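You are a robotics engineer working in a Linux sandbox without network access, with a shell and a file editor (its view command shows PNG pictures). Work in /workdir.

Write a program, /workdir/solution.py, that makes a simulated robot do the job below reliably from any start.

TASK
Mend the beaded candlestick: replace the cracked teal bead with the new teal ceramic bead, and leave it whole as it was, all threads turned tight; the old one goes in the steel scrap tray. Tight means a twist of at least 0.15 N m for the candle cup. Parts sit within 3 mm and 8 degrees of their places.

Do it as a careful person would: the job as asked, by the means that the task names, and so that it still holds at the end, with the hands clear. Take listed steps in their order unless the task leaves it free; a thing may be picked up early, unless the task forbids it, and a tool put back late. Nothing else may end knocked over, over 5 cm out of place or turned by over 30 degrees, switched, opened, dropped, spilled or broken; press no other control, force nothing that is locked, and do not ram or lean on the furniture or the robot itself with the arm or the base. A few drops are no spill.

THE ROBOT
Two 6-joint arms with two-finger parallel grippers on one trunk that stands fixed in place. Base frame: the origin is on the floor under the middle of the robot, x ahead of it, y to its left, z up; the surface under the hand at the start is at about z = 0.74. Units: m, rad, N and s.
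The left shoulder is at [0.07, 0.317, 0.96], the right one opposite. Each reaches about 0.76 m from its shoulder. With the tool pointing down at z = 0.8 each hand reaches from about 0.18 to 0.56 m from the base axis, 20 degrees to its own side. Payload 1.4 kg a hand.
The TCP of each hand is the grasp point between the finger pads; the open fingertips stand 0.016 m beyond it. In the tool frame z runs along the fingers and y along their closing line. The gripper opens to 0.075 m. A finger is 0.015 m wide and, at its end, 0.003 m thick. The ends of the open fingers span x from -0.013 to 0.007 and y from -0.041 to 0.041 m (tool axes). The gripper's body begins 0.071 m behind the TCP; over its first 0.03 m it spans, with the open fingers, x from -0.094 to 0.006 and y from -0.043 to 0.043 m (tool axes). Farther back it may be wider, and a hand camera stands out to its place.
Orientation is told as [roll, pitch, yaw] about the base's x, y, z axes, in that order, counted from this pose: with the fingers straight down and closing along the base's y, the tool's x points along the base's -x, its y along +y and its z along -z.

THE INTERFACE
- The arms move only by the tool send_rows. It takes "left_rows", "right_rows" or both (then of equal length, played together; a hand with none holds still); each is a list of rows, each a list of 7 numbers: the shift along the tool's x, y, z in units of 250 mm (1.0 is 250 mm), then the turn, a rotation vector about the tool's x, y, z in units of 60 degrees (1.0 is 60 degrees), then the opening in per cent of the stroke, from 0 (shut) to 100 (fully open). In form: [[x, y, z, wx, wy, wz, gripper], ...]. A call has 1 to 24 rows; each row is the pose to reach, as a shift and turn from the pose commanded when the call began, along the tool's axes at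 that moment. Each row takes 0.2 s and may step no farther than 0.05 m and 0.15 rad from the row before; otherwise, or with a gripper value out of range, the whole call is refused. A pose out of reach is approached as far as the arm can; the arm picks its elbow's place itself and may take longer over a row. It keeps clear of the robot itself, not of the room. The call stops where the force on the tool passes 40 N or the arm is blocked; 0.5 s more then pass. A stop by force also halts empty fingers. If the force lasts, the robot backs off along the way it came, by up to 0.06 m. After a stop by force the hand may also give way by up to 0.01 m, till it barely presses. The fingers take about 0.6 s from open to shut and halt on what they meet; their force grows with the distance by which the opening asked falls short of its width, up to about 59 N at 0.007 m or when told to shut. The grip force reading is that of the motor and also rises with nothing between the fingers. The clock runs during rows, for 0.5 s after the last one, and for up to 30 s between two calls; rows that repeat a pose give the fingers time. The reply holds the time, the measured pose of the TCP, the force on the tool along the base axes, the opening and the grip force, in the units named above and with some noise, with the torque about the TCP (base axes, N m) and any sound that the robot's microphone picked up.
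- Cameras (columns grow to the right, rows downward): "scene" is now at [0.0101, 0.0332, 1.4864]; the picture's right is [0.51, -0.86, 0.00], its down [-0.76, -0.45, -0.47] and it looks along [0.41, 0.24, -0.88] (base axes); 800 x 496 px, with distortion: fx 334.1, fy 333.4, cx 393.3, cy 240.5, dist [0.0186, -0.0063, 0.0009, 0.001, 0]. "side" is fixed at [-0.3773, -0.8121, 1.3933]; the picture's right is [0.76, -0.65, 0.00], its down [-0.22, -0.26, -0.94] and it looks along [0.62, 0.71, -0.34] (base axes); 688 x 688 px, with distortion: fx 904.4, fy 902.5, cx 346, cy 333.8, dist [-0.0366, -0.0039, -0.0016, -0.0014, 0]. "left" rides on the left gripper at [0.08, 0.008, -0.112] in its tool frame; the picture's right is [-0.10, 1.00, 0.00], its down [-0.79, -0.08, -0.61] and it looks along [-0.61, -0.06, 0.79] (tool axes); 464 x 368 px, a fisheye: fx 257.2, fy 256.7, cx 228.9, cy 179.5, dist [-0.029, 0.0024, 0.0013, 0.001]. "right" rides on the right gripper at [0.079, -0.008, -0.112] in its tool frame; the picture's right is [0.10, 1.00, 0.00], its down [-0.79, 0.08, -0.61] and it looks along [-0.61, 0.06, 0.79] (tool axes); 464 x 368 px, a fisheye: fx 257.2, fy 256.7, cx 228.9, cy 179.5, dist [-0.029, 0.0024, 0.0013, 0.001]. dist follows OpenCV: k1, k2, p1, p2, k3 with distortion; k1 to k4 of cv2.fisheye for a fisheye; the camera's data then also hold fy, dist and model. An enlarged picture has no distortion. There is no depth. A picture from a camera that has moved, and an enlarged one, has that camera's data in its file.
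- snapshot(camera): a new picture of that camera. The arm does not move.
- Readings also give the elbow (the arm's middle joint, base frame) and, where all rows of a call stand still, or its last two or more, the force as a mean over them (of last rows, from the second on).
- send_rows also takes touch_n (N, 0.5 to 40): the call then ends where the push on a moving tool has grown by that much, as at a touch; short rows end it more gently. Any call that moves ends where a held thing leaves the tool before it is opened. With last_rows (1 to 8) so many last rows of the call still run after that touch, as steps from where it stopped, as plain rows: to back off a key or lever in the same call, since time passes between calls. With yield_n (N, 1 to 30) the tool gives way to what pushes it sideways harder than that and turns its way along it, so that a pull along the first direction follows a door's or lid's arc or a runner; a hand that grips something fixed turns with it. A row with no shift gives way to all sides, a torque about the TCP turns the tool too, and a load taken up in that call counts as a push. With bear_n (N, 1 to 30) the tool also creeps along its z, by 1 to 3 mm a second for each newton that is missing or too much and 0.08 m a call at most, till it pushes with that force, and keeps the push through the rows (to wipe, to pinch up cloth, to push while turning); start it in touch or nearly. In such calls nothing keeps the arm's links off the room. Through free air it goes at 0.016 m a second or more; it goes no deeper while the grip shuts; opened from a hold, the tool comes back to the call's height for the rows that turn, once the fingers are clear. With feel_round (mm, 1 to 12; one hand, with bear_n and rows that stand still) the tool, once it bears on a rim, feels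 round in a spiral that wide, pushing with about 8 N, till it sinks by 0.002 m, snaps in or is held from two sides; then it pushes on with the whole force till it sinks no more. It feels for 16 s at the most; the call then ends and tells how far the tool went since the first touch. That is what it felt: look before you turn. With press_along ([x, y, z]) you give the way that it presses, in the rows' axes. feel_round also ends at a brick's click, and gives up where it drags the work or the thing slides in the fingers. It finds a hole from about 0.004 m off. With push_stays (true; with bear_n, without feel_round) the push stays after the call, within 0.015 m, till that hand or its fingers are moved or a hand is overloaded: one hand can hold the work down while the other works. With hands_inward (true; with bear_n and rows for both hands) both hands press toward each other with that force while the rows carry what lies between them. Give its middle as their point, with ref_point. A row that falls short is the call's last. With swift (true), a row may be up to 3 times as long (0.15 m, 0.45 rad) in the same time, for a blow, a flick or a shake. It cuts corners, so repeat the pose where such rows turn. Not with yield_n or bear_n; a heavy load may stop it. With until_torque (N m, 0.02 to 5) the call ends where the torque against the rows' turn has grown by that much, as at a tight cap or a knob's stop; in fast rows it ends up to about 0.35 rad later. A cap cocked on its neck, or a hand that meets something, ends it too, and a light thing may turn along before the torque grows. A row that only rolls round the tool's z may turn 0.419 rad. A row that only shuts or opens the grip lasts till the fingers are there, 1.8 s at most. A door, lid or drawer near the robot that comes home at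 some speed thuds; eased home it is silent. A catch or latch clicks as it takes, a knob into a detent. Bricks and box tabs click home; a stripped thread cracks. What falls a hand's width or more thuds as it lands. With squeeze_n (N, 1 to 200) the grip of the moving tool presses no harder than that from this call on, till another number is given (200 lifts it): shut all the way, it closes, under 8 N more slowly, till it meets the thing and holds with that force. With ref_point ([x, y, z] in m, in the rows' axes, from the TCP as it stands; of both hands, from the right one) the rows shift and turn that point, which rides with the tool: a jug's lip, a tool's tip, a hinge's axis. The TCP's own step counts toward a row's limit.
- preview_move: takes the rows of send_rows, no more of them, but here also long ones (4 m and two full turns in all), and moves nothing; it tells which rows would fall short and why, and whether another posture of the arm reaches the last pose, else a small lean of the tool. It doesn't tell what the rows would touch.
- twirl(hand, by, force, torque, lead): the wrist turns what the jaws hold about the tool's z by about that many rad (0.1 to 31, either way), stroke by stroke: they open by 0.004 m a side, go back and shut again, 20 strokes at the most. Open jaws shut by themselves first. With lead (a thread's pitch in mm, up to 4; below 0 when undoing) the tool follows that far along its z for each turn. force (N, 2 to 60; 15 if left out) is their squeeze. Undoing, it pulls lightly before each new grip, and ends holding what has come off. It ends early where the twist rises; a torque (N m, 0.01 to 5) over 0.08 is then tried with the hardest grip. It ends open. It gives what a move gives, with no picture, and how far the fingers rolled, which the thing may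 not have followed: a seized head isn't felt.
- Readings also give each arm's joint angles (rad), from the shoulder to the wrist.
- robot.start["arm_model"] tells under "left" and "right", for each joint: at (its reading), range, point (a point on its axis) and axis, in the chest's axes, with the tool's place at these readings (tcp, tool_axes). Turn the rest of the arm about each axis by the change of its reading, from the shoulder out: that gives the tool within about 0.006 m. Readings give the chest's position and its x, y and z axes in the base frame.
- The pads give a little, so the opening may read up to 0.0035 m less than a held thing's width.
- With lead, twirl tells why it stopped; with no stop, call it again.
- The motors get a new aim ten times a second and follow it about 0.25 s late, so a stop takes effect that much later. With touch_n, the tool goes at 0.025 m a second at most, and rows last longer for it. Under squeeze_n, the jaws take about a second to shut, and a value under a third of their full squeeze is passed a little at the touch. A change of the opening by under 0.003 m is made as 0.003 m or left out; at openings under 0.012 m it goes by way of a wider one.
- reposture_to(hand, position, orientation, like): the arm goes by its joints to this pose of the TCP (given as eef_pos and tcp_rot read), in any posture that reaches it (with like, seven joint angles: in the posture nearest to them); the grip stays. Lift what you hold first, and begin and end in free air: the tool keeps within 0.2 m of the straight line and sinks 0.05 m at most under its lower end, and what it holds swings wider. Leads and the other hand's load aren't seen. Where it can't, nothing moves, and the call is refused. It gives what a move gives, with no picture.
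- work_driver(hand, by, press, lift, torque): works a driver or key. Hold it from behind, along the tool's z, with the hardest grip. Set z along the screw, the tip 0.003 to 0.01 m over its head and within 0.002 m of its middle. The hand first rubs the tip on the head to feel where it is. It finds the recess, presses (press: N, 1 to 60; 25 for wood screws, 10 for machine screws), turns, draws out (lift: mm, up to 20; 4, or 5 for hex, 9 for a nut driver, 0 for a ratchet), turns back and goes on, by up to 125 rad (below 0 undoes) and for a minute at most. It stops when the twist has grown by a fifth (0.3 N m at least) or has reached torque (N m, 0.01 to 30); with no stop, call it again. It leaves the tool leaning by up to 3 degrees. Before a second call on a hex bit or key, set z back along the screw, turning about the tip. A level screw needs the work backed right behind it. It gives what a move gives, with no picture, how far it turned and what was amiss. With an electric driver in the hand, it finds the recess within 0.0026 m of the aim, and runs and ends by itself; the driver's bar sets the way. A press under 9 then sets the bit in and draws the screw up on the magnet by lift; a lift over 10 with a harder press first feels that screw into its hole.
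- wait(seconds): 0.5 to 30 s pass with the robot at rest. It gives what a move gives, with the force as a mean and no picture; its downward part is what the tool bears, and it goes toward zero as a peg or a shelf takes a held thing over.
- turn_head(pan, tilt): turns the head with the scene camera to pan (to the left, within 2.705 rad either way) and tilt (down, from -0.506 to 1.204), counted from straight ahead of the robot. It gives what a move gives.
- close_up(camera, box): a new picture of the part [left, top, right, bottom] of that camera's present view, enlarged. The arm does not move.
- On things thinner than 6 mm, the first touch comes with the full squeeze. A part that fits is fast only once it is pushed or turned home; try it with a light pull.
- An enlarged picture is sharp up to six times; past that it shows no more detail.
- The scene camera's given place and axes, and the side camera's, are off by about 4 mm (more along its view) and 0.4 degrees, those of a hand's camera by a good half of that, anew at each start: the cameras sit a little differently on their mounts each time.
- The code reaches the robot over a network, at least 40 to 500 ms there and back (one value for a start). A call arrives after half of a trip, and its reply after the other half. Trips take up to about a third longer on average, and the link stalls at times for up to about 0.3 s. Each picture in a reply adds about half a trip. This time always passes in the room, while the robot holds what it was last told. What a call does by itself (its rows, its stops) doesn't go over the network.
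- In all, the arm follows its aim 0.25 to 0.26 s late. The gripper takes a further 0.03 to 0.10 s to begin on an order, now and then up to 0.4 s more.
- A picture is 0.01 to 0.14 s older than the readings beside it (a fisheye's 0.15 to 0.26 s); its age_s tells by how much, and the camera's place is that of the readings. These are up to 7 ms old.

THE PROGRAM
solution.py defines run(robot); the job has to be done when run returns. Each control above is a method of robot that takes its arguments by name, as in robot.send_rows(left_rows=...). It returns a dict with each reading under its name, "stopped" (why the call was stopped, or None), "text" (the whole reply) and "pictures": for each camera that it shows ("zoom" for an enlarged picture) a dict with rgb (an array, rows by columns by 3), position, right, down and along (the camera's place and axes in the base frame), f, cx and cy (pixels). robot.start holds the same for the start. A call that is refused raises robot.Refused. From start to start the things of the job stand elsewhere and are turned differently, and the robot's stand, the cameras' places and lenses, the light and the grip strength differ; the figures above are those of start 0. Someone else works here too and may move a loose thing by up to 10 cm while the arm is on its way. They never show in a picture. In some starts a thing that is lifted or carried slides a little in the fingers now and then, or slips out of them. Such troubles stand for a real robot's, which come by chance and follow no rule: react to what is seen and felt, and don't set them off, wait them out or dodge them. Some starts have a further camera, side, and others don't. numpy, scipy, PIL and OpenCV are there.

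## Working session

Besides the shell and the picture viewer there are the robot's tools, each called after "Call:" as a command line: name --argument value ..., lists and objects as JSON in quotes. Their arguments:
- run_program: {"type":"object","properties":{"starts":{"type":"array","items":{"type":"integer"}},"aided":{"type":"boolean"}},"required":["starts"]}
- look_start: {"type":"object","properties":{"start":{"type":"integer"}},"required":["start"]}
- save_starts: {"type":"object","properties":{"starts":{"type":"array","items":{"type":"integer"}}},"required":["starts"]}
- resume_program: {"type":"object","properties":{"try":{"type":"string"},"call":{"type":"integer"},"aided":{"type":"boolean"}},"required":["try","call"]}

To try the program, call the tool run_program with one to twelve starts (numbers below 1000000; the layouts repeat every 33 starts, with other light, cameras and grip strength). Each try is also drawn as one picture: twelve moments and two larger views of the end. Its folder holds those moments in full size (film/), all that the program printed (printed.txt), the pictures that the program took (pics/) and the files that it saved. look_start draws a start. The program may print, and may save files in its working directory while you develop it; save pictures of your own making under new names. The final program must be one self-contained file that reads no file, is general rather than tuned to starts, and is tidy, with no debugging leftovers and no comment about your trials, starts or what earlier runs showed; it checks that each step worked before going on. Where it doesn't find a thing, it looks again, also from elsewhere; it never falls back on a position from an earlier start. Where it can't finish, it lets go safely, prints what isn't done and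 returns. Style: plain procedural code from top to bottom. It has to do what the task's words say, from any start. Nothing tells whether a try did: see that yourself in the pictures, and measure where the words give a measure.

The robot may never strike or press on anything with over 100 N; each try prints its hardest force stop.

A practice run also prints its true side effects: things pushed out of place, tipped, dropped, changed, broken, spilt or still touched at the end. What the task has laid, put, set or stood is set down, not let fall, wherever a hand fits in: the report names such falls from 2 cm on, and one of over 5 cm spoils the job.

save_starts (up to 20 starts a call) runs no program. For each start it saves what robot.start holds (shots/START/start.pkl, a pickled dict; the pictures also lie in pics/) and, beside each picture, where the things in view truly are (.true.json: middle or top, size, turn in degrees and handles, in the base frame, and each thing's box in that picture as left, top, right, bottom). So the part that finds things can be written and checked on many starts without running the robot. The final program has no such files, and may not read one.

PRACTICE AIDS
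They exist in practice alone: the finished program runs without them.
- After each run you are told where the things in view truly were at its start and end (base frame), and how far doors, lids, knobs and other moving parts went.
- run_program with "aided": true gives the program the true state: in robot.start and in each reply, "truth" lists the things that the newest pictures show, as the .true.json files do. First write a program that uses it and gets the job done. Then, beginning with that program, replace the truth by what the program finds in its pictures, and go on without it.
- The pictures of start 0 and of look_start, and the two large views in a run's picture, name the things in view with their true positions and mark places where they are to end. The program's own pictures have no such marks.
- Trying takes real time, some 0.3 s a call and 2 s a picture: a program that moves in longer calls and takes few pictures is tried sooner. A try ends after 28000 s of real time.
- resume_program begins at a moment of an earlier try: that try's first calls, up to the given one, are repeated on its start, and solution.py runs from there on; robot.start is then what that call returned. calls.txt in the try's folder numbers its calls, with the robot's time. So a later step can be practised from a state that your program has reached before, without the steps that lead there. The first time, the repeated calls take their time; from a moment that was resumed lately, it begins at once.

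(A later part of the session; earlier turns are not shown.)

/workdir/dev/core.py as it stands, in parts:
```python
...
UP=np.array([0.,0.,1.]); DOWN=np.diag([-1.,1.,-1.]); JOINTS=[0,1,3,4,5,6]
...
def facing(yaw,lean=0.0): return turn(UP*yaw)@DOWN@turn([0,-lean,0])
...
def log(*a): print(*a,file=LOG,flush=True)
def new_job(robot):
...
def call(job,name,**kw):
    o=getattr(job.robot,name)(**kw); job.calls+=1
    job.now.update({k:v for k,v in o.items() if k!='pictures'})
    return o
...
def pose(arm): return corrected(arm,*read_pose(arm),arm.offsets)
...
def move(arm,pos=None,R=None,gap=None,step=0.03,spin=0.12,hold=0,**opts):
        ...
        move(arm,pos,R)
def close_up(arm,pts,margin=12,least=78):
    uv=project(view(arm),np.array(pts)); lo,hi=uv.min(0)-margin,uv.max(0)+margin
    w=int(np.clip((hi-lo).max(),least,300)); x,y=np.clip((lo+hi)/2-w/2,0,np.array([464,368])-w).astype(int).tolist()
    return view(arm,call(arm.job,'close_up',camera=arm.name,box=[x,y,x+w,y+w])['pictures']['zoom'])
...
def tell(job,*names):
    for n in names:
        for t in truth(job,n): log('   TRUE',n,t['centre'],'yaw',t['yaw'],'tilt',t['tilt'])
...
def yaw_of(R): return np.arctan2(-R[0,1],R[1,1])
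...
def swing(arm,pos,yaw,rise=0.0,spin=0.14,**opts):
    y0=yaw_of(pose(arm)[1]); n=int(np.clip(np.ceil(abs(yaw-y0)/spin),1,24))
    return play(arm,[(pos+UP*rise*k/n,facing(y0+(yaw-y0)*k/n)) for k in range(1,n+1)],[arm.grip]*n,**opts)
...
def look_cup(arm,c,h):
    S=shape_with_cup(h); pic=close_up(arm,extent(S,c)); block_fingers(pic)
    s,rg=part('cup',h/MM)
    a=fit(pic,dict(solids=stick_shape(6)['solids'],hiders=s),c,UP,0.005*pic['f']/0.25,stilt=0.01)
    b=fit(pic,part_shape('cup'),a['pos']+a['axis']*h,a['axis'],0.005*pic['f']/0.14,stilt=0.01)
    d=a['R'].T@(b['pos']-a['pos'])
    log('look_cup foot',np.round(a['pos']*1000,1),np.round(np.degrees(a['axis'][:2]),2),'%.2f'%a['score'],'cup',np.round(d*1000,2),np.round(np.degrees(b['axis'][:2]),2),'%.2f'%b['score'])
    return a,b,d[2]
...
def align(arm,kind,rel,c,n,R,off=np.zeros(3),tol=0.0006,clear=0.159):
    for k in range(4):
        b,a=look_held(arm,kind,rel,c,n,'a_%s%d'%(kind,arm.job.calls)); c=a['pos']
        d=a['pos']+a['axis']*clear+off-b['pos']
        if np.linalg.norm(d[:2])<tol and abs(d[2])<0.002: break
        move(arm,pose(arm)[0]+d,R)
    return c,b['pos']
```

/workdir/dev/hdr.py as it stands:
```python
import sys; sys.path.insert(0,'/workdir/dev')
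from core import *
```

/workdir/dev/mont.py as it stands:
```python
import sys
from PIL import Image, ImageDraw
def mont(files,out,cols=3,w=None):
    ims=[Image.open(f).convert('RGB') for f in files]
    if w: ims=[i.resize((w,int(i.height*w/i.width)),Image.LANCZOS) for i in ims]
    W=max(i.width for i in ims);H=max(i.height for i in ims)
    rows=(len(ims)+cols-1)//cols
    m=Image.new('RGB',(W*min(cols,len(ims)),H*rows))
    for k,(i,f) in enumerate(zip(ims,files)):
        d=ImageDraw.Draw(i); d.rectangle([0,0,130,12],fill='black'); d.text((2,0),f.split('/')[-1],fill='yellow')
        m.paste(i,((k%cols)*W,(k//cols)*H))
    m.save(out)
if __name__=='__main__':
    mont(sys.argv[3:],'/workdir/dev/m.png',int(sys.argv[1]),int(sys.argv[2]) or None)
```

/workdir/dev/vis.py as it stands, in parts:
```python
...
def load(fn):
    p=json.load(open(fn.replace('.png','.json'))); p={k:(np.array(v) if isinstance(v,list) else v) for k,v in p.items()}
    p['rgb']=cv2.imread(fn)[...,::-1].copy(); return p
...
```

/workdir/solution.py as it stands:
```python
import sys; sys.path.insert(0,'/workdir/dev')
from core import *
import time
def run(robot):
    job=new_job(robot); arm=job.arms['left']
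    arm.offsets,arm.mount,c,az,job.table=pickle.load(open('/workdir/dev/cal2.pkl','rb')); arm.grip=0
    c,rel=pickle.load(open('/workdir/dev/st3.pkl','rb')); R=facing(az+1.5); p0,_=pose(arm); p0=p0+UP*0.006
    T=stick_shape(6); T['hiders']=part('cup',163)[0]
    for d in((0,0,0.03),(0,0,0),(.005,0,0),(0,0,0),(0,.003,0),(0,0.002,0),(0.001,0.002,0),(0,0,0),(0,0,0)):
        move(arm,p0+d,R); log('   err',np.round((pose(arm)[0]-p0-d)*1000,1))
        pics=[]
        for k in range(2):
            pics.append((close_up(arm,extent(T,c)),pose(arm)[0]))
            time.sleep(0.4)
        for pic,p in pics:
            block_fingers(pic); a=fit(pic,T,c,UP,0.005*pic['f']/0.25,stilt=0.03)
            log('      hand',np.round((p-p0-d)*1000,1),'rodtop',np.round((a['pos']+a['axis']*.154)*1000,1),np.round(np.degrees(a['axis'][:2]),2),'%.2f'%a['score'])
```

```bash
cd /workdir/dev
python3 - <<'EOF'
s=open('core.py').read()
s=s.replace("def close_up(arm,pts,margin=12,least=78):\n","def close_up(arm,pts,margin=12,least=78):\n    __import__('time').sleep(0.4)\n")
open('core.py','w').write(s)
EOF
cat > e11.py <<'EOF'
def run(robot):
    job=new_job(robot); arm=job.arms['left']
    arm.offsets,arm.mount,c,az,job.table=pickle.load(open('/workdir/dev/cal2.pkl','rb')); arm.grip=0
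    c,rel=pickle.load(open('/workdir/dev/st3.pkl','rb')); A=1.5; R=facing(az+A)
    c,b=align(arm,'cup',rel,c,6,R,tol=0.001)
    p,_=pose(arm); move(arm,p-UP*0.012,R,step=0.003,hold=2)
    a,b,h=look_cup(arm,c,0.149); tell(job,'candlestick foot','candle cup')
    p=pose(arm)[0]
    for k in range(16):
        o=swing(arm,p,az-A,rise=-0.001,until_torque=0.12)
        tell(job,'candlestick foot','candle cup')
        a,b,h=look_cup(arm,c,h); tell(job,'candlestick foot','candle cup')
        if o['stopped']: log(o['text']); break
        move(arm,gap=0.042)
        swing(arm,c+UP*(h+0.032),az+A,spin=0.3,swift=True)
        a,b,h=look_cup(arm,c,h); c=b['pos']-UP*h; p=c+UP*(h+0.031)
        move(arm,p,facing(az+A),gap=0,squeeze_n=30)
    pickle.dump((c,h),open('/workdir/dev/st4.pkl','wb'))
EOF
cat hdr.py e11.py > ../solution.py; tail -1 ../runs/013_start1/calls.txt
```

```text
393 455.1 s close_up
```

Call:
resume_program --try "012_start1" --call 366 --aided true

```text
start 1: the program ran to its end; ended at 619 s after 89 calls; force stops 0; side effects: w stick cup is still touched; picture: runs/014_start1/film.png
truly, at the start (base frame, m): candlestick foot middle [0.382, 0.231, 0.817], turned -13.0 degrees; blue ceramic bead middle [0.382, 0.231, 0.774], turned -13.0 degrees; brass spacer middle [0.382, 0.231, 0.793], turned -13.0 degrees; teal ceramic bead middle [0.53, 0.34, 0.755], turned -110.0 degrees; brass spacer middle [0.382, 0.231, 0.836], turned -13.0 degrees; red melon bead middle [0.382, 0.231, 0.853], turned -13.0 degrees; white ceramic bead middle [0.382, 0.231, 0.874], turned -13.0 degrees; candle cup middle [0.382, 0.231, 0.902], turned -13.0 degrees; cracked teal bead middle [0.382, 0.231, 0.814], turned -13.0 degrees; w scrap tray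 top [0.49, 0.0, 0.744], turned -90.0 degrees; steel scrap tray middle [0.49, 0.0, 0.75], turned -90.0 degrees
truly, at the end (base frame, m): candlestick foot middle [0.382, 0.225, 0.817], turned -5.0 degrees; blue ceramic bead middle [0.382, 0.225, 0.774], turned -5.0 degrees; brass spacer middle [0.382, 0.225, 0.793], turned -5.0 degrees; teal ceramic bead middle [0.381, 0.225, 0.814], turned -90.0 degrees; brass spacer middle [0.382, 0.225, 0.836], turned 0.0 degrees; red melon bead middle [0.382, 0.226, 0.853], turned -4.0 degrees; white ceramic bead middle [0.382, 0.226, 0.874], turned -4.0 degrees; candle cup middle [0.382, 0.225, 0.902], turned 150.0 degrees; cracked teal bead middle [0.363, 0.083, 0.755], turned -25.0 degrees; w scrap tray top [0.49, 0.0, 0.744], turned -90.0 degrees; steel scrap tray middle [0.49, 0.0, 0.75], turned -90.0 degrees; leaflet middle [0.759, 0.291, 0.873], turned -73.0 degrees
```

```bash
cd /workdir; R=$(ls -d runs/*|tail -1); sed 's/candlestick //; s/ tilt 0//; s/ gap 0.0/ /' $R/log.txt | cut -c1-190 | uniq | head -120
```

```text
held cup [-1.98 -0.08 30.55] [ 0.09 -0.08] 0.69
   stick [380.7 221.2 738.8] [-0.03  0.01] 0.60 held-stick [ -0.81  -0.51 158.42]
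  move l #2 t439.3 p [379.3 218.7 918.6] z [0.5 0. ] yaw 73.5 F [ 1.1 -0.7  3.3] T [0.07 0.17 0.01] 284 26.3  
look_cup foot [380.1 220.3 738.6] [-0.38  0.  ] 0.63 cup [  1.03   0.28 149.36] [-0.35 -0.04] 0.69
   TRUE foot [0.381, 0.223, 0.817] yaw -2.0
   TRUE candle cup [0.381, 0.223, 0.908] yaw -179.0
  play l #4 t447.4 p [380.5 222.1 918.3] z [0.5 0.8] yaw -97.9 F [ 4.  -1.7  4.4] T [-0.01  0.25  0.06] 284 26.5  
   TRUE foot [0.381, 0.223, 0.817] yaw -2.0
   TRUE candle cup [0.381, 0.223, 0.907] yaw 9.0
look_cup foot [380.5 220.3 739.5] [0.1  0.37] 0.63 cup [ -0.63  -0.9  148.58] [0.11 0.3 ] 0.58
   TRUE foot [0.381, 0.223, 0.817] yaw -2.0
   TRUE candle cup [0.381, 0.223, 0.907] yaw 9.0
  move l #6 t449.5 p [380.5 222.2 918.2] z [0.5 1. ] yaw -97.8 F [ 1.1 -0.4  0.6] T [-0.02  0.02 -0.04] 423 0.0  
  play l #7 t452.0 p [381.  219.5 917.9] z [-0.3 -0.7] yaw 73.3 F [2.6 1.5 4. ] T [ 0.01 -0.02 -0.07] 423 0.0  
look_cup foot [379.3 219.7 738.8] [-0.3  -0.03] 0.64 cup [  1.22   0.33 149.3 ] [-0.24 -0.05] 0.66
  move l #9 t453.6 p [379.2 218.8 917.8] z [-0.2 -0.5] yaw 74.2 F [-2.   1.1  0.5] T [ 0.01  0.02 -0.01] 290 28.8  
  play l #10 t459.8 p [380.9 221.6 918.1] z [0.1 0.8] yaw -97.7 F [1.2 1.7 0.3] T [-0.01 -0.32  0.05] 290 28.0  
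   TRUE foot [0.382, 0.224, 0.817] yaw -3.0
   TRUE candle cup [0.382, 0.224, 0.907] yaw -5.0
look_cup foot [380.5 220.3 739.8] [0.14 0.38] 0.64 cup [ -0.23  -0.95 148.6 ] [0.2 0.3] 0.60
   TRUE foot [0.382, 0.224, 0.817] yaw -3.0
   TRUE candle cup [0.382, 0.224, 0.907] yaw -5.0
  move l #12 t461.2 p [380.1 221.  918.2] z [0.1 0.8] yaw -97.9 F [ 1.8 -1.3  0. ] T [ 0.02 -0.04  0.04] 418 0.1  
  play l #13 t464.0 p [378.3 218.4 919.6] z [-0.3 -0.7] yaw 73.7 F [ 2.5  0.1 -0.2] T [ 0.02 -0.02 -0.04] 418 0.1  
look_cup foot [381.  222.3 738.8] [-0.38 -0.05] 0.63 cup [  1.1    0.13 149.  ] [-0.32 -0.09] 0.66
  move l #15 t465.5 p [380.7 221.4 919.7] z [ 0.1 -0.2] yaw 73.8 F [ 2.9 -1.4  0.3] T [0.08 0.04 0.01] 287 30.3  
  play l #16 t471.2 p [381.7 223.6 918.6] z [0.1 0.1] yaw -97.6 F [ 0.5 -1.   5.9] T [-0.01 -0.16  0.05] 284 29.1  
   TRUE foot [0.382, 0.224, 0.817] yaw -3.0
   TRUE candle cup [0.382, 0.224, 0.907] yaw -176.0
look_cup foot [381.7 222.5 739.3] [0.05 0.29] 0.64 cup [ -0.33  -0.96 148.03] [0.1 0.2] 0.62
   TRUE foot [0.382, 0.224, 0.817] yaw -3.0
   TRUE candle cup [0.382, 0.224, 0.907] yaw -176.0
  move l #18 t473.3 p [381.6 223.7 919. ] z [0.1 0.2] yaw -97.5 F [ 0.3 -0.5 -0.6] T [-0.01  0.04  0.01] 426 0.1  
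  play l #19 t475.9 p [381.9 222.6 917.3] z [-0.3  0.3] yaw 73.1 F [-1.7  0.  -0.8] T [ 0.02 -0.05 -0.04] 426 0.1  
look_cup foot [380.7 221.8 738.7] [-0.35 -0.11] 0.64 cup [  1.18   0.25 148.63] [-0.32 -0.15] 0.66
  move l #21 t477.8 p [380.7 221.6 917.7] z [ 0.3 -0.2] yaw 74.1 F [-0.8 -0.7 -0.7] T [ 0.05  0.   -0.03] 287 28.9  
  play l #22 t484.4 p [381.4 221.8 917.6] z [-0.   0.1] yaw -97.7 F [ 0.1 -0.7  0.2] T [0.08 0.07 0.08] 287 28.6  
   TRUE foot [0.382, 0.224, 0.817] yaw -4.0
   TRUE candle cup [0.382, 0.224, 0.907] yaw 104.0
look_cup foot [381.6 222.2 740. ] [0.03 0.26] 0.63 cup [ -0.32  -1.02 147.79] [0.07 0.17] 0.62
   TRUE foot [0.382, 0.224, 0.817] yaw -4.0
   TRUE candle cup [0.382, 0.224, 0.907] yaw 104.0
  move l #24 t486.0 p [380.2 221.8 917.4] z [-0.1  0.2] yaw -98.0 F [ 1.8 -0.8  1.3] T [-0.04 -0.02  0.04] 415 0.1  
  play l #25 t488.6 p [381.5 221.5 918.2] z [-0.2 -0.5] yaw 73.7 F [2.7 0.  0.5] T [ 0.02  0.09 -0.03] 415 0.0  
look_cup foot [381.5 222.5 739. ] [-0.4  -0.01] 0.63 cup [  1.07   0.19 148.3 ] [-0.36 -0.05] 0.66
  move l #27 t490.5 p [381.  222.3 918.4] z [0.2 0. ] yaw 74.1 F [-1.8  0.4 -0.3] T [0.01 0.04 0.01] 290 27.7  
  play l #28 t496.7 p [382.1 222.7 918.5] z [-0.2  0.1] yaw -97.5 F [ 0.9 -1.8  2. ] T [ 0.07 -0.27  0.02] 290 28.7  
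   TRUE foot [0.382, 0.224, 0.817] yaw -4.0
   TRUE candle cup [0.382, 0.224, 0.906] yaw -67.0
look_cup foot [382.4 223.2 740. ] [-0.04  0.23] 0.64 cup [ -0.26  -1.01 147.31] [0.02 0.13] 0.62
   TRUE foot [0.382, 0.224, 0.817] yaw -4.0
   TRUE candle cup [0.382, 0.224, 0.906] yaw -67.0
  move l #30 t498.4 p [382.3 222.8 918.5] z [0.  0.1] yaw -97.9 F [-2.5  0.1 -0.3] T [-0.02 -0.05  0.03] 418 0.1  
  play l #31 t501.1 p [380.3 222.2 918.3] z [-0.1  0.1] yaw 73.5 F [ 3.9 -0.9 -0.1] T [-0.07  0.06 -0.03] 418 0.2  
look_cup foot [381.5 222.4 739. ] [-0.4  -0.06] 0.64 cup [  1.11   0.17 147.76] [-0.33 -0.11] 0.66
  move l #33 t503.1 p [381.5 222.7 917.9] z [-0.2  0.1] yaw 74.0 F [-3.4 -0.8 -0.1] T [ 0.04 -0.21  0.02] 287 28.8  
  play l #34 t510.4 p [381.6 222.3 917.4] z [-0.2 -0.1] yaw -97.6 F [-3.8  0.9  1.8] T [ 0.   -0.14  0.06] 287 28.6  
   TRUE foot [0.382, 0.224, 0.817] yaw -4.0
   TRUE candle cup [0.382, 0.224, 0.906] yaw 123.0
look_cup foot [381.3 222.6 739.3] [0.1  0.23] 0.64 cup [ -0.18  -0.98 146.92] [0.16 0.13] 0.63
   TRUE foot [0.382, 0.224, 0.817] yaw -4.0
   TRUE candle cup [0.382, 0.224, 0.906] yaw 123.0
  move l #36 t512.1 p [382.1 222.8 916.5] z [ 0.3 -0.2] yaw -97.7 F [ 1.7 -0.9  0.6] T [0.03 0.05 0.05] 415 0.2  
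  play l #37 t514.6 p [381.9 222.4 917.9] z [-0.4 -0. ] yaw 73.2 F [ 3.5 -0.7  0. ] T [ 0.03 -0.02 -0.05] 415 0.1  
look_cup foot [382.1 222.4 739.7] [-0.47  0.03] 0.63 cup [  1.08   0.23 147.31] [-0.43 -0.  ] 0.66
  move l #39 t516.2 p [381.2 222.4 917.7] z [0.2 0.1] yaw 74.2 F [-3.2  0.3 -0.3] T [ 0.05 -0.03  0.06] 284 30.6  
  play l #40 t521.2 p [381.7 223.3 917.6] z [ 0.  -0.2] yaw -97.7 F [ 4.3 -0.7  1.6] T [0.04 0.24 0.08] 284 29.6  
   TRUE foot [0.382, 0.225, 0.817] yaw -4.0
   TRUE candle cup [0.382, 0.225, 0.905] yaw -51.0
look_cup foot [382.2 223.4 739.9] [-0.19  0.31] 0.63 cup [ -0.08  -1.04 146.39] [-0.14  0.21] 0.61
   TRUE foot [0.382, 0.225, 0.817] yaw -4.0
   TRUE candle cup [0.382, 0.225, 0.905] yaw -51.0
  move l #42 t522.8 p [382.2 223.1 917.4] z [-0.2 -0.1] yaw -97.8 F [-1.4  0.7  0.2] T [ 0.01  0.03 -0.05] 423 0.1  
  play l #43 t525.4 p [382.2 222.9 917.4] z [0.3 0.1] yaw 73.5 F [ 4.5 -0.4  0. ] T [-0.02  0.02  0.02] 423 0.1  
look_cup foot [381.8 223.5 738.9] [-0.5  -0.06] 0.64 cup [  1.14   0.12 146.85] [-0.44 -0.11] 0.66
  move l #45 t527.3 p [381.5 223.4 917.5] z [-0.2  0. ] yaw 73.8 F [-2.8  0.8  0.2] T [-0.06 -0.23  0.01] 287 28.9  
  play l #46 t533.1 p [381.7 223.3 916.7] z [ 0.4 -0.4] yaw -97.6 F [ 2.7 -2.7  5.4] T [0.06 0.31 0.03] 287 28.5  
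   TRUE foot [0.382, 0.225, 0.817] yaw -4.0
   TRUE candle cup [0.382, 0.225, 0.905] yaw 137.0
look_cup foot [382.1 223.8 739.4] [-0.15  0.26] 0.65 cup [  0.08  -0.96 145.94] [-0.07  0.17] 0.62
   TRUE foot [0.382, 0.225, 0.817] yaw -4.0
   TRUE candle cup [0.382, 0.225, 0.905] yaw 137.0
  move l #48 t535.2 p [381.6 222.9 917.1] z [ 0.4 -0.4] yaw -97.6 F [ 0.9 -0.2 -0.6] T [-0.02  0.03  0.  ] 418 0.0  
  play l #49 t537.7 p [382.  223.3 915.4] z [-0.4 -0. ] yaw 73.5 F [ 3.1 -1.   1.4] T [ 0.04 -0.04  0.  ] 418 0.0  
look_cup foot [381.5 223.1 739. ] [-0.48 -0.02] 0.64 cup [  1.29   0.16 146.4 ] [-0.4  -0.08] 0.67
  move l #51 t539.7 p [381.8 223.  916.7] z [0.1 0.1] yaw 73.8 F [-2.9 -0.2 -0.2] T [-0.13 -0.25 -0.02] 284 28.8  
  play l #52 t544.7 p [381.7 223.  916.5] z [ 0.  -0.1] yaw -96.9 F [ 1.1 -0.9  3.7] T [-0.13 -0.26  0.02] 284 29.3  
   TRUE foot [0.382, 0.225, 0.817] yaw -4.0
   TRUE candle cup [0.382, 0.225, 0.904] yaw -21.0
look_cup foot [382.  224.3 739.9] [-0.16  0.17] 0.65 cup [  0.14  -1.01 145.54] [-0.08  0.07] 0.60
   TRUE foot [0.382, 0.225, 0.817] yaw -4.0
   TRUE candle cup [0.382, 0.225, 0.904] yaw -21.0
  move l #54 t546.3 p [381.1 223.3 915.1] z [ 0.2 -0.2] yaw -97.7 F [ 2.8 -1.5  1.5] T [0.01 0.03 0.  ] 423 0.0  
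  play l #55 t548.9 p [382.  223.  915.8] z [-0.3  0.5] yaw 73.6 F [-2.3 -1.3 -0.7] T [ 0.   -0.05 -0.02] 423 0.2  
look_cup foot [381.2 223.1 738.8] [-0.46  0.01] 0.63 cup [  1.29   0.11 145.91] [-0.4  -0.03] 0.67
  move l #57 t550.3 p [381.4 224.1 916.2] z [ 0.3 -0. ] yaw 74.0 F [ 4.1 -0.9  0.7] T [0.13 0.11 0.03] 290 10.1  
  play l #58 t557.6 p [381.5 222.8 915.4] z [ 0.1 -0.5] yaw -97.9 F [ 4.6 -3.1  2.6] T [0.15 0.29 0.06] 287 28.8  
   TRUE foot [0.382, 0.225, 0.817] yaw -4.0
   TRUE candle cup [0.382, 0.225, 0.904] yaw 166.0
look_cup foot [382.  224.  739.6] [-0.2   0.29] 0.64 cup [  0.14  -0.97 145.06] [-0.13  0.2 ] 0.62
   TRUE foot [0.382, 0.225, 0.817] yaw -4.0
   TRUE candle cup [0.382, 0.225, 0.904] yaw 165.0
  move l #60 t559.7 p [381.4 222.3 915.5] z [ 0.1 -0.5] yaw -98.1 F [-0.3 -0.1  0.5] T [0.   0.04 0.04] 418 0.0  
  play l #61 t562.5 p [381.7 223.2 915.2] z [-0.4  0.4] yaw 73.8 F [-3.1  0.  -1.2] T [-0.02 -0.02 -0.03] 418 0.0  
look_cup foot [381.  222.8 738.8] [-0.43  0.  ] 0.64 cup [  1.42   0.17 145.38] [-0.35 -0.04] 0.66
  move l #63 t564.4 p [381.5 223.9 914.8] z [0.2 0.1] yaw 73.9 F [-0.2  0.1  0. ] T [ 0.11  0.26 -0.03] 290 29.0  
  play l #64 t570.6 p [381.4 222.  914.7] z [-0.  -0.5] yaw -97.7 F [ 1.4 -2.1  2.4] T [-0.01 -0.19  0.03] 290 29.0  
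   TRUE foot [0.382, 0.225, 0.817] yaw -4.0
   TRUE candle cup [0.382, 0.225, 0.903] yaw -6.0
look_cup foot [381.7 223.  739.9] [-0.16  0.28] 0.64 cup [  0.18  -1.   144.6 ] [-0.07  0.19] 0.61
   TRUE foot [0.382, 0.225, 0.817] yaw -4.0
   TRUE candle cup [0.382, 0.225, 0.903] yaw -6.0
  move l #66 t572.2 p [381.  222.4 914.6] z [-0.1 -0.5] yaw -97.9 F [ 1.7 -1.3  0.2] T [ 0.01 -0.01  0.  ] 418 0.0  
  play l #67 t574.8 p [381.1 223.7 915.8] z [0.  0.1] yaw 73.8 F [ 0.7 -0.8  0.8] T [ 0.04  0.01 -0.06] 418 0.0  
look_cup foot [381.  222.9 738.8] [-0.46  0.06] 0.64 cup [  1.35   0.17 144.9 ] [-0.36  0.01] 0.66
  move l #69 t576.2 p [381.4 223.3 915.1] z [0.1 0.2] yaw 73.7 F [ 1.5 -0.4  2.8] T [0.   0.06 0.01] 287 10.5  
  play l #70 t581.1 p [381.6 222.7 914.9] z [ 0.5 -0.3] yaw -97.8 F [ 3.2 -1.5  6.7] T [-0.02  0.36  0.04] 284 28.9  
   TRUE foot [0.382, 0.225, 0.817] yaw -5.0
   TRUE candle cup [0.382, 0.225, 0.903] yaw -176.0
look_cup foot [382.1 223.5 739.6] [-0.19  0.32] 0.65 cup [  0.14  -0.98 144.08] [-0.12  0.22] 0.62
```

```bash
cd /workdir; R=$(ls -d runs/*|tail -1); sed 's/candlestick //; s/ tilt 0//; s/ gap 0.0/ /' $R/log.txt | cut -c1-230 | uniq | tail -n +121 | grep -v '^right_' | grep -v "TRUE foot" | tail -42
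```

```text
   TRUE candle cup [0.382, 0.225, 0.903] yaw -176.0
  move l #72 t583.4 p [381.5 222.3 915.2] z [ 0.5 -0.3] yaw -97.8 F [-0.5 -0.8  0.1] T [ 0.02 -0.01  0.  ] 423 0.0  
  play l #73 t586.0 p [380.5 221.5 913.3] z [-0.5 -0.6] yaw 73.4 F [ 2.5 -0.9  1.4] T [ 0.02 -0.02 -0.05] 423 0.1  
look_cup foot [381.7 224.4 739. ] [-0.13  0.28] 0.61 cup [  0.14  -1.15 144.28] [-0.09  0.09] 0.66
  move l #75 t588.0 p [381.8 225.6 913.5] z [-0.2  0.7] yaw 74.0 F [-2.7  0.3  0. ] T [-0.14 -0.21  0.01] 287 28.5  
  play l #76 t594.1 p [381.5 222.3 913.6] z [ 0.1 -0.4] yaw -97.6 F [ 2.7 -3.8  1.7] T [ 0.07 -0.09  0.05] 287 28.3  
   TRUE candle cup [0.382, 0.225, 0.903] yaw 89.0
look_cup foot [382.2 224.9 740.1] [-0.21  0.19] 0.64 cup [  0.14  -1.01 143.82] [-0.12  0.09] 0.62
   TRUE candle cup [0.382, 0.225, 0.903] yaw 89.0
  move l #78 t595.8 p [381.6 223.4 913.9] z [ 0.2 -0.1] yaw -97.5 F [ 1.9 -0.8  0. ] T [-0.03 -0.01  0.  ] 418 0.0  
  play l #79 t598.3 p [381.4 224.9 914.3] z [-0.1  0.4] yaw 73.4 F [ 4.7 -0.8  0. ] T [-0.02 -0.01  0.02] 418 0.0  
look_cup foot [381.  222.6 738.9] [-0.5  -0.03] 0.65 cup [  1.3    0.07 144.19] [-0.39 -0.11] 0.66
  move l #81 t600.3 p [381.2 223.  913.9] z [-0.1  0. ] yaw 73.9 F [-1.4  0.9 -0.4] T [-0.09 -0.16  0.02] 284 29.3  
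  play l #82 t605.6 p [381.3 221.9 914. ] z [ 0.2 -0.4] yaw -97.8 F [ 3.2 -2.4  2.6] T [0.12 0.1  0.07] 284 30.1  
   TRUE candle cup [0.382, 0.225, 0.902] yaw -83.0
look_cup foot [381.9 223.7 740. ] [-0.21  0.26] 0.65 cup [  0.14  -0.98 143.42] [-0.14  0.17] 0.62
   TRUE candle cup [0.382, 0.225, 0.902] yaw -83.0
  move l #84 t607.3 p [381.7 222.1 913.9] z [ 0.  -0.1] yaw -97.7 F [-1.6  0.7 -0.5] T [-0.02  0.    0.01] 423 0.0  
  play l #85 t609.9 p [380.6 222.6 914.7] z [ 0.1 -0.1] yaw 73.5 F [ 2.9 -0.4  0. ] T [ 0.03 -0.02 -0.03] 423 0.0  
look_cup foot [381.7 222.8 739. ] [-0.56  0.03] 0.64 cup [  1.13   0.03 143.76] [-0.45 -0.03] 0.66
  move l #87 t611.4 p [381.  222.9 914. ] z [ 0.3 -0.1] yaw 73.9 F [-2.7  0.8 -0.6] T [-0.17 -0.16 -0.01] 290 28.8  
  play l #88 t618.9 p [380.4 223.7 913.7] z [-0.2  0.3] yaw -52.9 F [-1.1  1.2 -0.3] T [-0.11  0.19 -0.08] 287 27.5 stopped in row 17 (left hand): the torque grew by the amount asked; the commanded pose is now the measured one ['s
   TRUE candle cup [0.382, 0.225, 0.902] yaw 150.0
look_cup foot [380.5 223.7 739.6] [-0.04  0.3 ] 0.66 cup [  0.1   -1.05 143.05] [-0.03  0.22] 0.62
   TRUE candle cup [0.382, 0.225, 0.902] yaw 150.0
t: 618.9
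left_eef_pos: [0.3822, 0.2242, 0.9136]
left_tcp_rot: [0.007, 0.005, -0.93]
left_wrist_force: [-1.1, 1.2, -0.3]
left_wrist_torque: [-0.11, 0.19, -0.08]
left_finger_gap: 0.0287
left_finger_force: 27.5
left_joint angles: [0.312, 0.384, 0.0, 1.632, 1.126, 1.58, -0.618]
left_elbow: [0.173, 0.2639, 1.205]
left joints allow a turn about the tool's z of: [1.396, -2.793]
chest position: [0.0001, 0.0002, 0.9601]
chest axes: [[1.0, 0.0, 0.0], [0.0, 1.0, 0.0], [0.0, 0.0, 1.0]]
head pan, tilt: [0.332, 1.009]
stopped in row 17 (left hand): the torque grew by the amount asked; the commanded pose is now the measured one
```

```bash
cd /workdir/dev
cat > e12.py <<'EOF'
def run(robot):
    job=new_job(robot); arm=job.arms['left']
    arm.offsets,arm.mount,c,az,job.table=pickle.load(open('/workdir/dev/cal2.pkl','rb')); arm.grip=0
    c,h=pickle.load(open('/workdir/dev/st4.pkl','rb')); A=1.5
    def see():
        call(job,'snapshot',camera='left'); tell(job,'candlestick foot','candle cup')
    p,R=pose(arm); move(arm,p+UP*0.003,R,gap=0.042); swing(arm,c+UP*(h+0.035),az+A,spin=0.3,swift=True)
    a,b,h=look_cup(arm,c,h); c=b['pos']-UP*h; p=c+UP*(h+0.031)
    move(arm,p,facing(az+A),gap=0,squeeze_n=50); see()
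    y=az+A
    for k in range(3):
        y-=0.12; swing(arm,p,y,spin=0.03); move(arm,hold=3); see()
    for T,B in((0.2,10),(0.3,15),(0.45,20),(0.7,25),(1.0,30),(1.5,30)):
        y=yaw_of(pose(arm)[1]); p=pose(arm)[0]; log('torque',T,'bear',B)
        swing(arm,p,y-0.45,spin=0.03,until_torque=T,bear_n=B); see()
EOF
cat hdr.py e12.py > ../solution.py; tail -1 ../runs/014_start1/calls.txt
```

```text
455 619.3 s close_up
```

Call:
resume_program --try "014_start1" --call 455 --aided true

```text
start 1: the program ran to its end; ended at 663 s after 26 calls; force stops 0; side effects: w stick cup is still touched; picture: runs/015_start1/film.png
truly, at the start (base frame, m): candlestick foot middle [0.382, 0.231, 0.817], turned -13.0 degrees; blue ceramic bead middle [0.382, 0.231, 0.774], turned -13.0 degrees; brass spacer middle [0.382, 0.231, 0.793], turned -13.0 degrees; teal ceramic bead middle [0.53, 0.34, 0.755], turned -110.0 degrees; brass spacer middle [0.382, 0.231, 0.836], turned -13.0 degrees; red melon bead middle [0.382, 0.231, 0.853], turned -13.0 degrees; white ceramic bead middle [0.382, 0.231, 0.874], turned -13.0 degrees; candle cup middle [0.382, 0.231, 0.902], turned -13.0 degrees; cracked teal bead middle [0.382, 0.231, 0.814], turned -13.0 degrees; w scrap tray top [0.49, 0.0, 0.744], turned -90.0 degrees; steel scrap tray middle [0.49, 0.0, 0.75], turned -90.0 degrees
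truly, at the end (base frame, m): candlestick foot middle [0.378, 0.222, 0.817], turned -28.0 degrees; blue ceramic bead middle [0.378, 0.222, 0.774], turned -30.0 degrees; brass spacer middle [0.378, 0.222, 0.793], turned -30.0 degrees; teal ceramic bead middle [0.377, 0.223, 0.814], turned -115.0 degrees; brass spacer middle [0.378, 0.223, 0.836], turned -26.0 degrees; red melon bead middle [0.378, 0.223, 0.853], turned -30.0 degrees; white ceramic bead middle [0.378, 0.223, 0.874], turned -31.0 degrees; candle cup middle [0.378, 0.222, 0.902], turned 11.0 degrees; cracked teal bead middle [0.363, 0.083, 0.755], turned -25.0 degrees; w scrap tray top [0.49, 0.0, 0.744], turned -90.0 degrees; steel scrap tray middle [0.49, 0.0, 0.75], turned -90.0 degrees; leaflet middle [0.759, 0.291, 0.873], turned -73.0 degrees
```

```bash
cd /workdir; R=$(ls -d runs/*|tail -1); sed 's/candlestick //; s/ tilt 0//; s/ gap 0.0/ /' $R/log.txt | cut -c1-330 | uniq | head -120
```

```text
  move l #1 t620.6 p [381.1 223.3 915.6] z [-0.1  0.3] yaw -52.8 F [ 0.6 -0.7 -0.5] T [-0.01 -0.06 -0.05] 418 0.1  
  play l #2 t622.8 p [381.5 222.4 917.5] z [-0.4  0. ] yaw 74.0 F [ 2.7 -0.3 -0.5] T [ 0.02  0.02 -0.06] 418 0.1  
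look_cup foot [381.7 223.5 739. ] [-0.56  0.  ] 0.64 cup [  1.24   0.04 143.51] [-0.46 -0.03] 0.66
  move l #4 t624.9 p [380.9 223.7 914.3] z [ 0.5 -0.2] yaw 74.2 F [ 2.8 -1.5  2.6] T [ 0.26  0.17 -0.04] 281 46.8  
   TRUE foot [0.382, 0.225, 0.817] yaw -5.0
   TRUE candle cup [0.382, 0.225, 0.902] yaw 150.0
  play l #6 t626.5 p [383.6 224.4 914.3] z [-0.   0.2] yaw 67.7 F [-2.   1.6  1.2] T [-0.24 -0.29  0.08] 281 46.7  
  move l #7 t627.9 p [383.6 224.4 914.3] z [-0.   0.2] yaw 67.6 F [-1.7  2.   0.4] T [-0.21 -0.24  0.04] 281 46.6  
   TRUE foot [0.386, 0.229, 0.817] yaw -11.0
   TRUE candle cup [0.386, 0.228, 0.902] yaw 144.0
  play l #9 t629.5 p [382.2 222.  913.8] z [ 0.2 -0.2] yaw 60.8 F [-1.6 -0.5  3.3] T [0.31 0.14 0.09] 281 47.0  
  move l #10 t630.9 p [382.3 222.  913.9] z [ 0.2 -0.2] yaw 60.7 F [-0.9  0.3  3. ] T [0.19 0.22 0.12] 281 46.9  
   TRUE foot [0.384, 0.225, 0.817] yaw -17.0
   TRUE candle cup [0.384, 0.225, 0.902] yaw 137.0
  play l #12 t632.5 p [380.4 221.8 913.8] z [-0.2 -0.5] yaw 53.1 F [-2.   0.   2.5] T [-0.09 -0.21  0.16] 281 47.1  
  move l #13 t633.8 p [380.4 221.8 913.8] z [-0.2 -0.5] yaw 52.9 F [-2.1 -0.5  3.1] T [0.03 0.02 0.1 ] 281 46.4  
   TRUE foot [0.383, 0.224, 0.817] yaw -20.0
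   TRUE candle cup [0.383, 0.224, 0.902] yaw 129.0
torque 0.2 bear 10
  play l #15 t640.5 p [379.6 220.9 913. ] z [-0.2 -0.5] yaw 28.4 F [-1.8 -0.5  8.7] T [ 0.15 -0.04  0.24] 281 47.0  
   TRUE foot [0.382, 0.223, 0.817] yaw -21.0
   TRUE candle cup [0.382, 0.223, 0.902] yaw 106.0
torque 0.3 bear 15
  play l #17 t647.5 p [379.2 220.8 912.5] z [0.4 0.1] yaw 3.2 F [ 3.5 -0.5 13.8] T [-0.07  0.14  0.43] 284 46.7  
   TRUE foot [0.382, 0.223, 0.817] yaw -21.0
   TRUE candle cup [0.382, 0.223, 0.902] yaw 82.0
torque 0.45 bear 20
  play l #19 t652.2 p [378.8 221.1 911.2] z [0.3 0.3] yaw -21.6 F [ 3.  -1.5 21.8] T [-0.09 -0.05  0.56] 284 47.9  
   TRUE foot [0.382, 0.223, 0.817] yaw -22.0
   TRUE candle cup [0.382, 0.223, 0.902] yaw 58.0
torque 0.7 bear 25
  play l #21 t656.0 p [377.6 222.  908.2] z [0.1 0.1] yaw -46.9 F [ 4.1 -2.4 27.4] T [-0.46  0.43  0.69] 287 50.0  
   TRUE foot [0.382, 0.223, 0.817] yaw -22.0
   TRUE candle cup [0.382, 0.223, 0.902] yaw 42.0
torque 1.0 bear 30
  play l #23 t659.7 p [379.  220.6 904.8] z [ 0.3 -0.6] yaw -72.8 F [ 2.8 -4.7 31.9] T [-0.49  0.57  0.73] 281 46.2  
   TRUE foot [0.382, 0.223, 0.817] yaw -23.0
   TRUE candle cup [0.382, 0.223, 0.902] yaw 33.0
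torque 1.5 bear 30
  play l #25 t663.3 p [375.  220.1 904.9] z [-0.7 -0.3] yaw -97.9 F [-0.9 -9.2 31.2] T [0.03 0.5  0.89] 281 47.1  
   TRUE foot [0.378, 0.222, 0.817] yaw -28.0
   TRUE candle cup [0.378, 0.222, 0.902] yaw 11.0
```

```bash
cd /workdir
python3 - <<'EOF'
import pickle,json,glob,numpy as np
np.set_printoptions(precision=2,suppress=True,linewidth=200)
for s in range(33):
    S=pickle.load(open(f'shots/{s}/start.pkl','rb')); T={}
    for f in glob.glob(f'shots/{s}/pics/*.true.json'):
        d=json.load(open(f)); d=d if isinstance(d,list) else d.get('things',d)
        for t in d: T.setdefault(t['name'],t)
    g=lambda n:(np.array(T[n].get('centre',T[n].get('top')))[:2] if n in T else None)
    print(s,'L',np.array(S['left_eef_pos']),'R',np.array(S['right_eef_pos']),'st',g('candlestick foot'),'nb',g('teal ceramic bead'),'tr',g('steel scrap tray'),'lf',g('leaflet'),T.get('leaflet',{}).get('yaw'),np.array(S['head pan, tilt']))
print(sorted(T)); print(T.get('leaflet'))
EOF
```

```text
0 L [0.16 0.54 1.01] R [ 0.4  -0.3   0.88] st [0.47 0.38] nb [0.43 0.19] tr [ 0.44 -0.05] lf None None [0.53 1.08]
1 L [0.28 0.27 1.01] R [ 0.4  -0.3   0.88] st [0.38 0.23] nb [0.53 0.34] tr [0.49 0.  ] lf None None [0.33 1.01]
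2 L [0.25 0.31 1.01] R [ 0.4  -0.3   0.88] st [0.41 0.25] nb [0.45 0.11] tr [ 0.54 -0.1 ] lf None None [0.09 1.04]
3 L [0.31 0.25 1.01] R [ 0.4  -0.3   0.88] st [0.3  0.14] nb [0.47 0.28] tr [ 0.44 -0.1 ] lf [0.66 0.12] -82.0 [0.2  1.09]
4 L [0.29 0.27 1.01] R [ 0.4  -0.3   0.88] st [0.34 0.14] nb [0.31 0.32] tr [ 0.44 -0.05] lf [0.65 0.21] -96.0 [0.48 0.92]
5 L [0.31 0.24 1.02] R [ 0.4  -0.3   0.88] st [0.45 0.18] nb [0.49 0.39] tr [ 0.59 -0.05] lf None None [0.28 0.99]
6 L [0.3  0.15 1.01] R [ 0.26 -0.07  1.01] st [0.41 0.1 ] nb [0.3 0.1] tr [ 0.44 -0.15] lf [0.69 0.17] -86.0 [0.15 1.06]
7 L [0.28 0.18 1.01] R [ 0.27 -0.04  1.01] st [0.55 0.19] nb [0.39 0.1 ] tr [ 0.52 -0.04] lf None None [0.21 0.95]
8 L [0.29 0.16 1.01] R [ 0.31 -0.13  1.01] st [0.41 0.03] nb [0.29 0.16] tr [ 0.44 -0.15] lf [0.63 0.09] -88.0 [-0.24  1.14]
9 L [0.3  0.14 1.01] R [ 0.29 -0.17  1.01] st [0.45 0.01] nb [0.41 0.16] tr [ 0.49 -0.2 ] lf None None [-0.26  1.08]
10 L [0.32 0.23 1.01] R [ 0.27 -0.06  1.01] st [0.48 0.17] nb [0.46 0.34] tr [ 0.54 -0.15] lf [0.7 0.2] -76.0 [0.08 0.96]
11 L [0.27 0.37 1.01] R [ 0.4  -0.3   0.88] st [0.48 0.27] nb [0.39 0.2 ] tr [0.47 0.01] lf None None [0.46 0.85]
12 L [0.31 0.24 1.01] R [ 0.4  -0.3   0.88] st [0.41 0.15] nb [0.27 0.18] tr [ 0.44 -0.15] lf [0.62 0.21] -98.0 [0.1  1.07]
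13 L [0.29 0.17 1.01] R [ 0.27 -0.06  1.01] st [0.54 0.15] nb [0.49 0.43] tr [ 0.54 -0.05] lf None None [0.18 0.93]
14 L [0.25 0.34 1.01] R [ 0.4  -0.3   0.88] st [0.35 0.21] nb [0.56 0.27] tr [0.46 0.  ] lf None None [0.7  0.93]
15 L [0.3  0.26 1.01] R [ 0.4  -0.3   0.88] st [0.43 0.15] nb [0.38 0.39] tr [ 0.49 -0.05] lf [0.7  0.28] -85.0 [0.2  1.03]
16 L [0.31 0.3  1.02] R [ 0.3  -0.26  1.01] st [ 0.36 -0.09] nb [0.44 0.03] tr [ 0.28 -0.35] lf [ 0.6  -0.23] -146.0 [-0.32  1.08]
17 L [0.28 0.27 1.01] R [ 0.4  -0.3   0.88] st [0.48 0.24] nb [0.38 0.36] tr [ 0.49 -0.05] lf None None [0.27 0.96]
18 L [0.28 0.28 1.01] R [ 0.4  -0.3   0.88] st [0.47 0.24] nb [0.48 0.1 ] tr [ 0.49 -0.15] lf [0.65 0.17] -89.0 [-0.03  1.03]
19 L [0.28 0.28 1.01] R [ 0.4  -0.3   0.88] st [0.41 0.25] nb [0.26 0.33] tr [ 0.44 -0.05] lf [0.64 0.07] -82.0 [0.56 0.95]
20 L [0.31 0.35 1.01] R [ 0.4  -0.3   0.88] st [0.54 0.27] nb [0.41 0.34] tr [0.54 0.  ] lf None None [0.29 0.91]
21 L [0.31 0.24 1.01] R [ 0.27 -0.03  1.01] st [0.51 0.2 ] nb [0.4  0.29] tr [ 0.49 -0.05] lf None None [0.33 0.97]
22 L [0.31 0.24 1.01] R [ 0.4  -0.3   0.88] st [0.38 0.14] nb [0.26 0.29] tr [ 0.44 -0.15] lf None None [0.   1.08]
23 L [0.28 0.36 1.01] R [ 0.4  -0.3   0.88] st [0.48 0.37] nb [0.51 0.2 ] tr None lf None None [0.71 0.96]
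24 L [0.33 0.27 1.01] R [ 0.4  -0.3   0.88] st [0.5  0.25] nb [0.49 0.13] tr [ 0.49 -0.1 ] lf [0.73 0.25] -87.0 [0.48 0.96]
25 L [0.27 0.04 1.01] R [ 0.31 -0.25  1.01] st [ 0.45 -0.09] nb [0.53 0.11] tr [ 0.31 -0.31] lf [ 0.67 -0.3 ] -145.0 [-0.41  1.02]
26 L [0.3  0.31 1.01] R [ 0.4  -0.3   0.88] st [0.45 0.27] nb [0.35 0.18] tr [0.42 0.02] lf None None [0.24 1.02]
27 L [0.26 0.08 1.01] R [ 0.29 -0.17  1.01] st [ 0.46 -0.02] nb [0.54 0.13] tr [ 0.54 -0.2 ] lf None None [-0.14  0.94]
28 L [0.28 0.28 1.01] R [ 0.4  -0.3   0.88] st [0.47 0.23] nb [0.58 0.13] tr [ 0.59 -0.05] lf None None [0.26 1.07]
29 L [0.31 0.39 1.02] R [ 0.4  -0.3   0.88] st [0.44 0.27] nb [0.51 0.17] tr [ 0.49 -0.05] lf [0.7 0.3] -91.0 [0.   0.92]
30 L [0.28 0.27 1.01] R [ 0.4  -0.3   0.88] st [0.45 0.22] nb [0.42 0.38] tr [0.62 0.17] lf None None [0.65 0.85]
31 L [0.29 0.27 1.01] R [ 0.4  -0.3   0.88] st [0.47 0.23] nb [0.34 0.29] tr [ 0.49 -0.15] lf None None [0.32 0.81]
32 L [0.33 0.22 1.01] R [ 0.27 -0.07  1.01] st [0.44 0.12] nb [0.32 0.15] tr [ 0.49 -0.2 ] lf [0.68 0.17] -86.0 [0.06 1.03]
['blue ceramic bead', 'brass spacer', 'candle cup', 'candlestick foot', 'cracked teal bead', 'leaflet', 'red melon bead', 'steel scrap tray', 'teal ceramic bead', 'w scrap tray', 'white ceramic bead']
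{'name': 'leaflet', 'centre': [0.683, 0.166, 0.873], 'size': [0.42, 0.193, 0.265], 'yaw': -86.0, 'tilt': 0, 'foot_top_z': [0.74, 1.005], 'box': [-14, 147, 369, 558]}
```

```bash
cd /workdir; python3 dev/mont.py 3 620 $(for s in 0 3 7 9 16 23; do ls shots/$s/pics/*scene.png; done)
```

```text
(no output)
```

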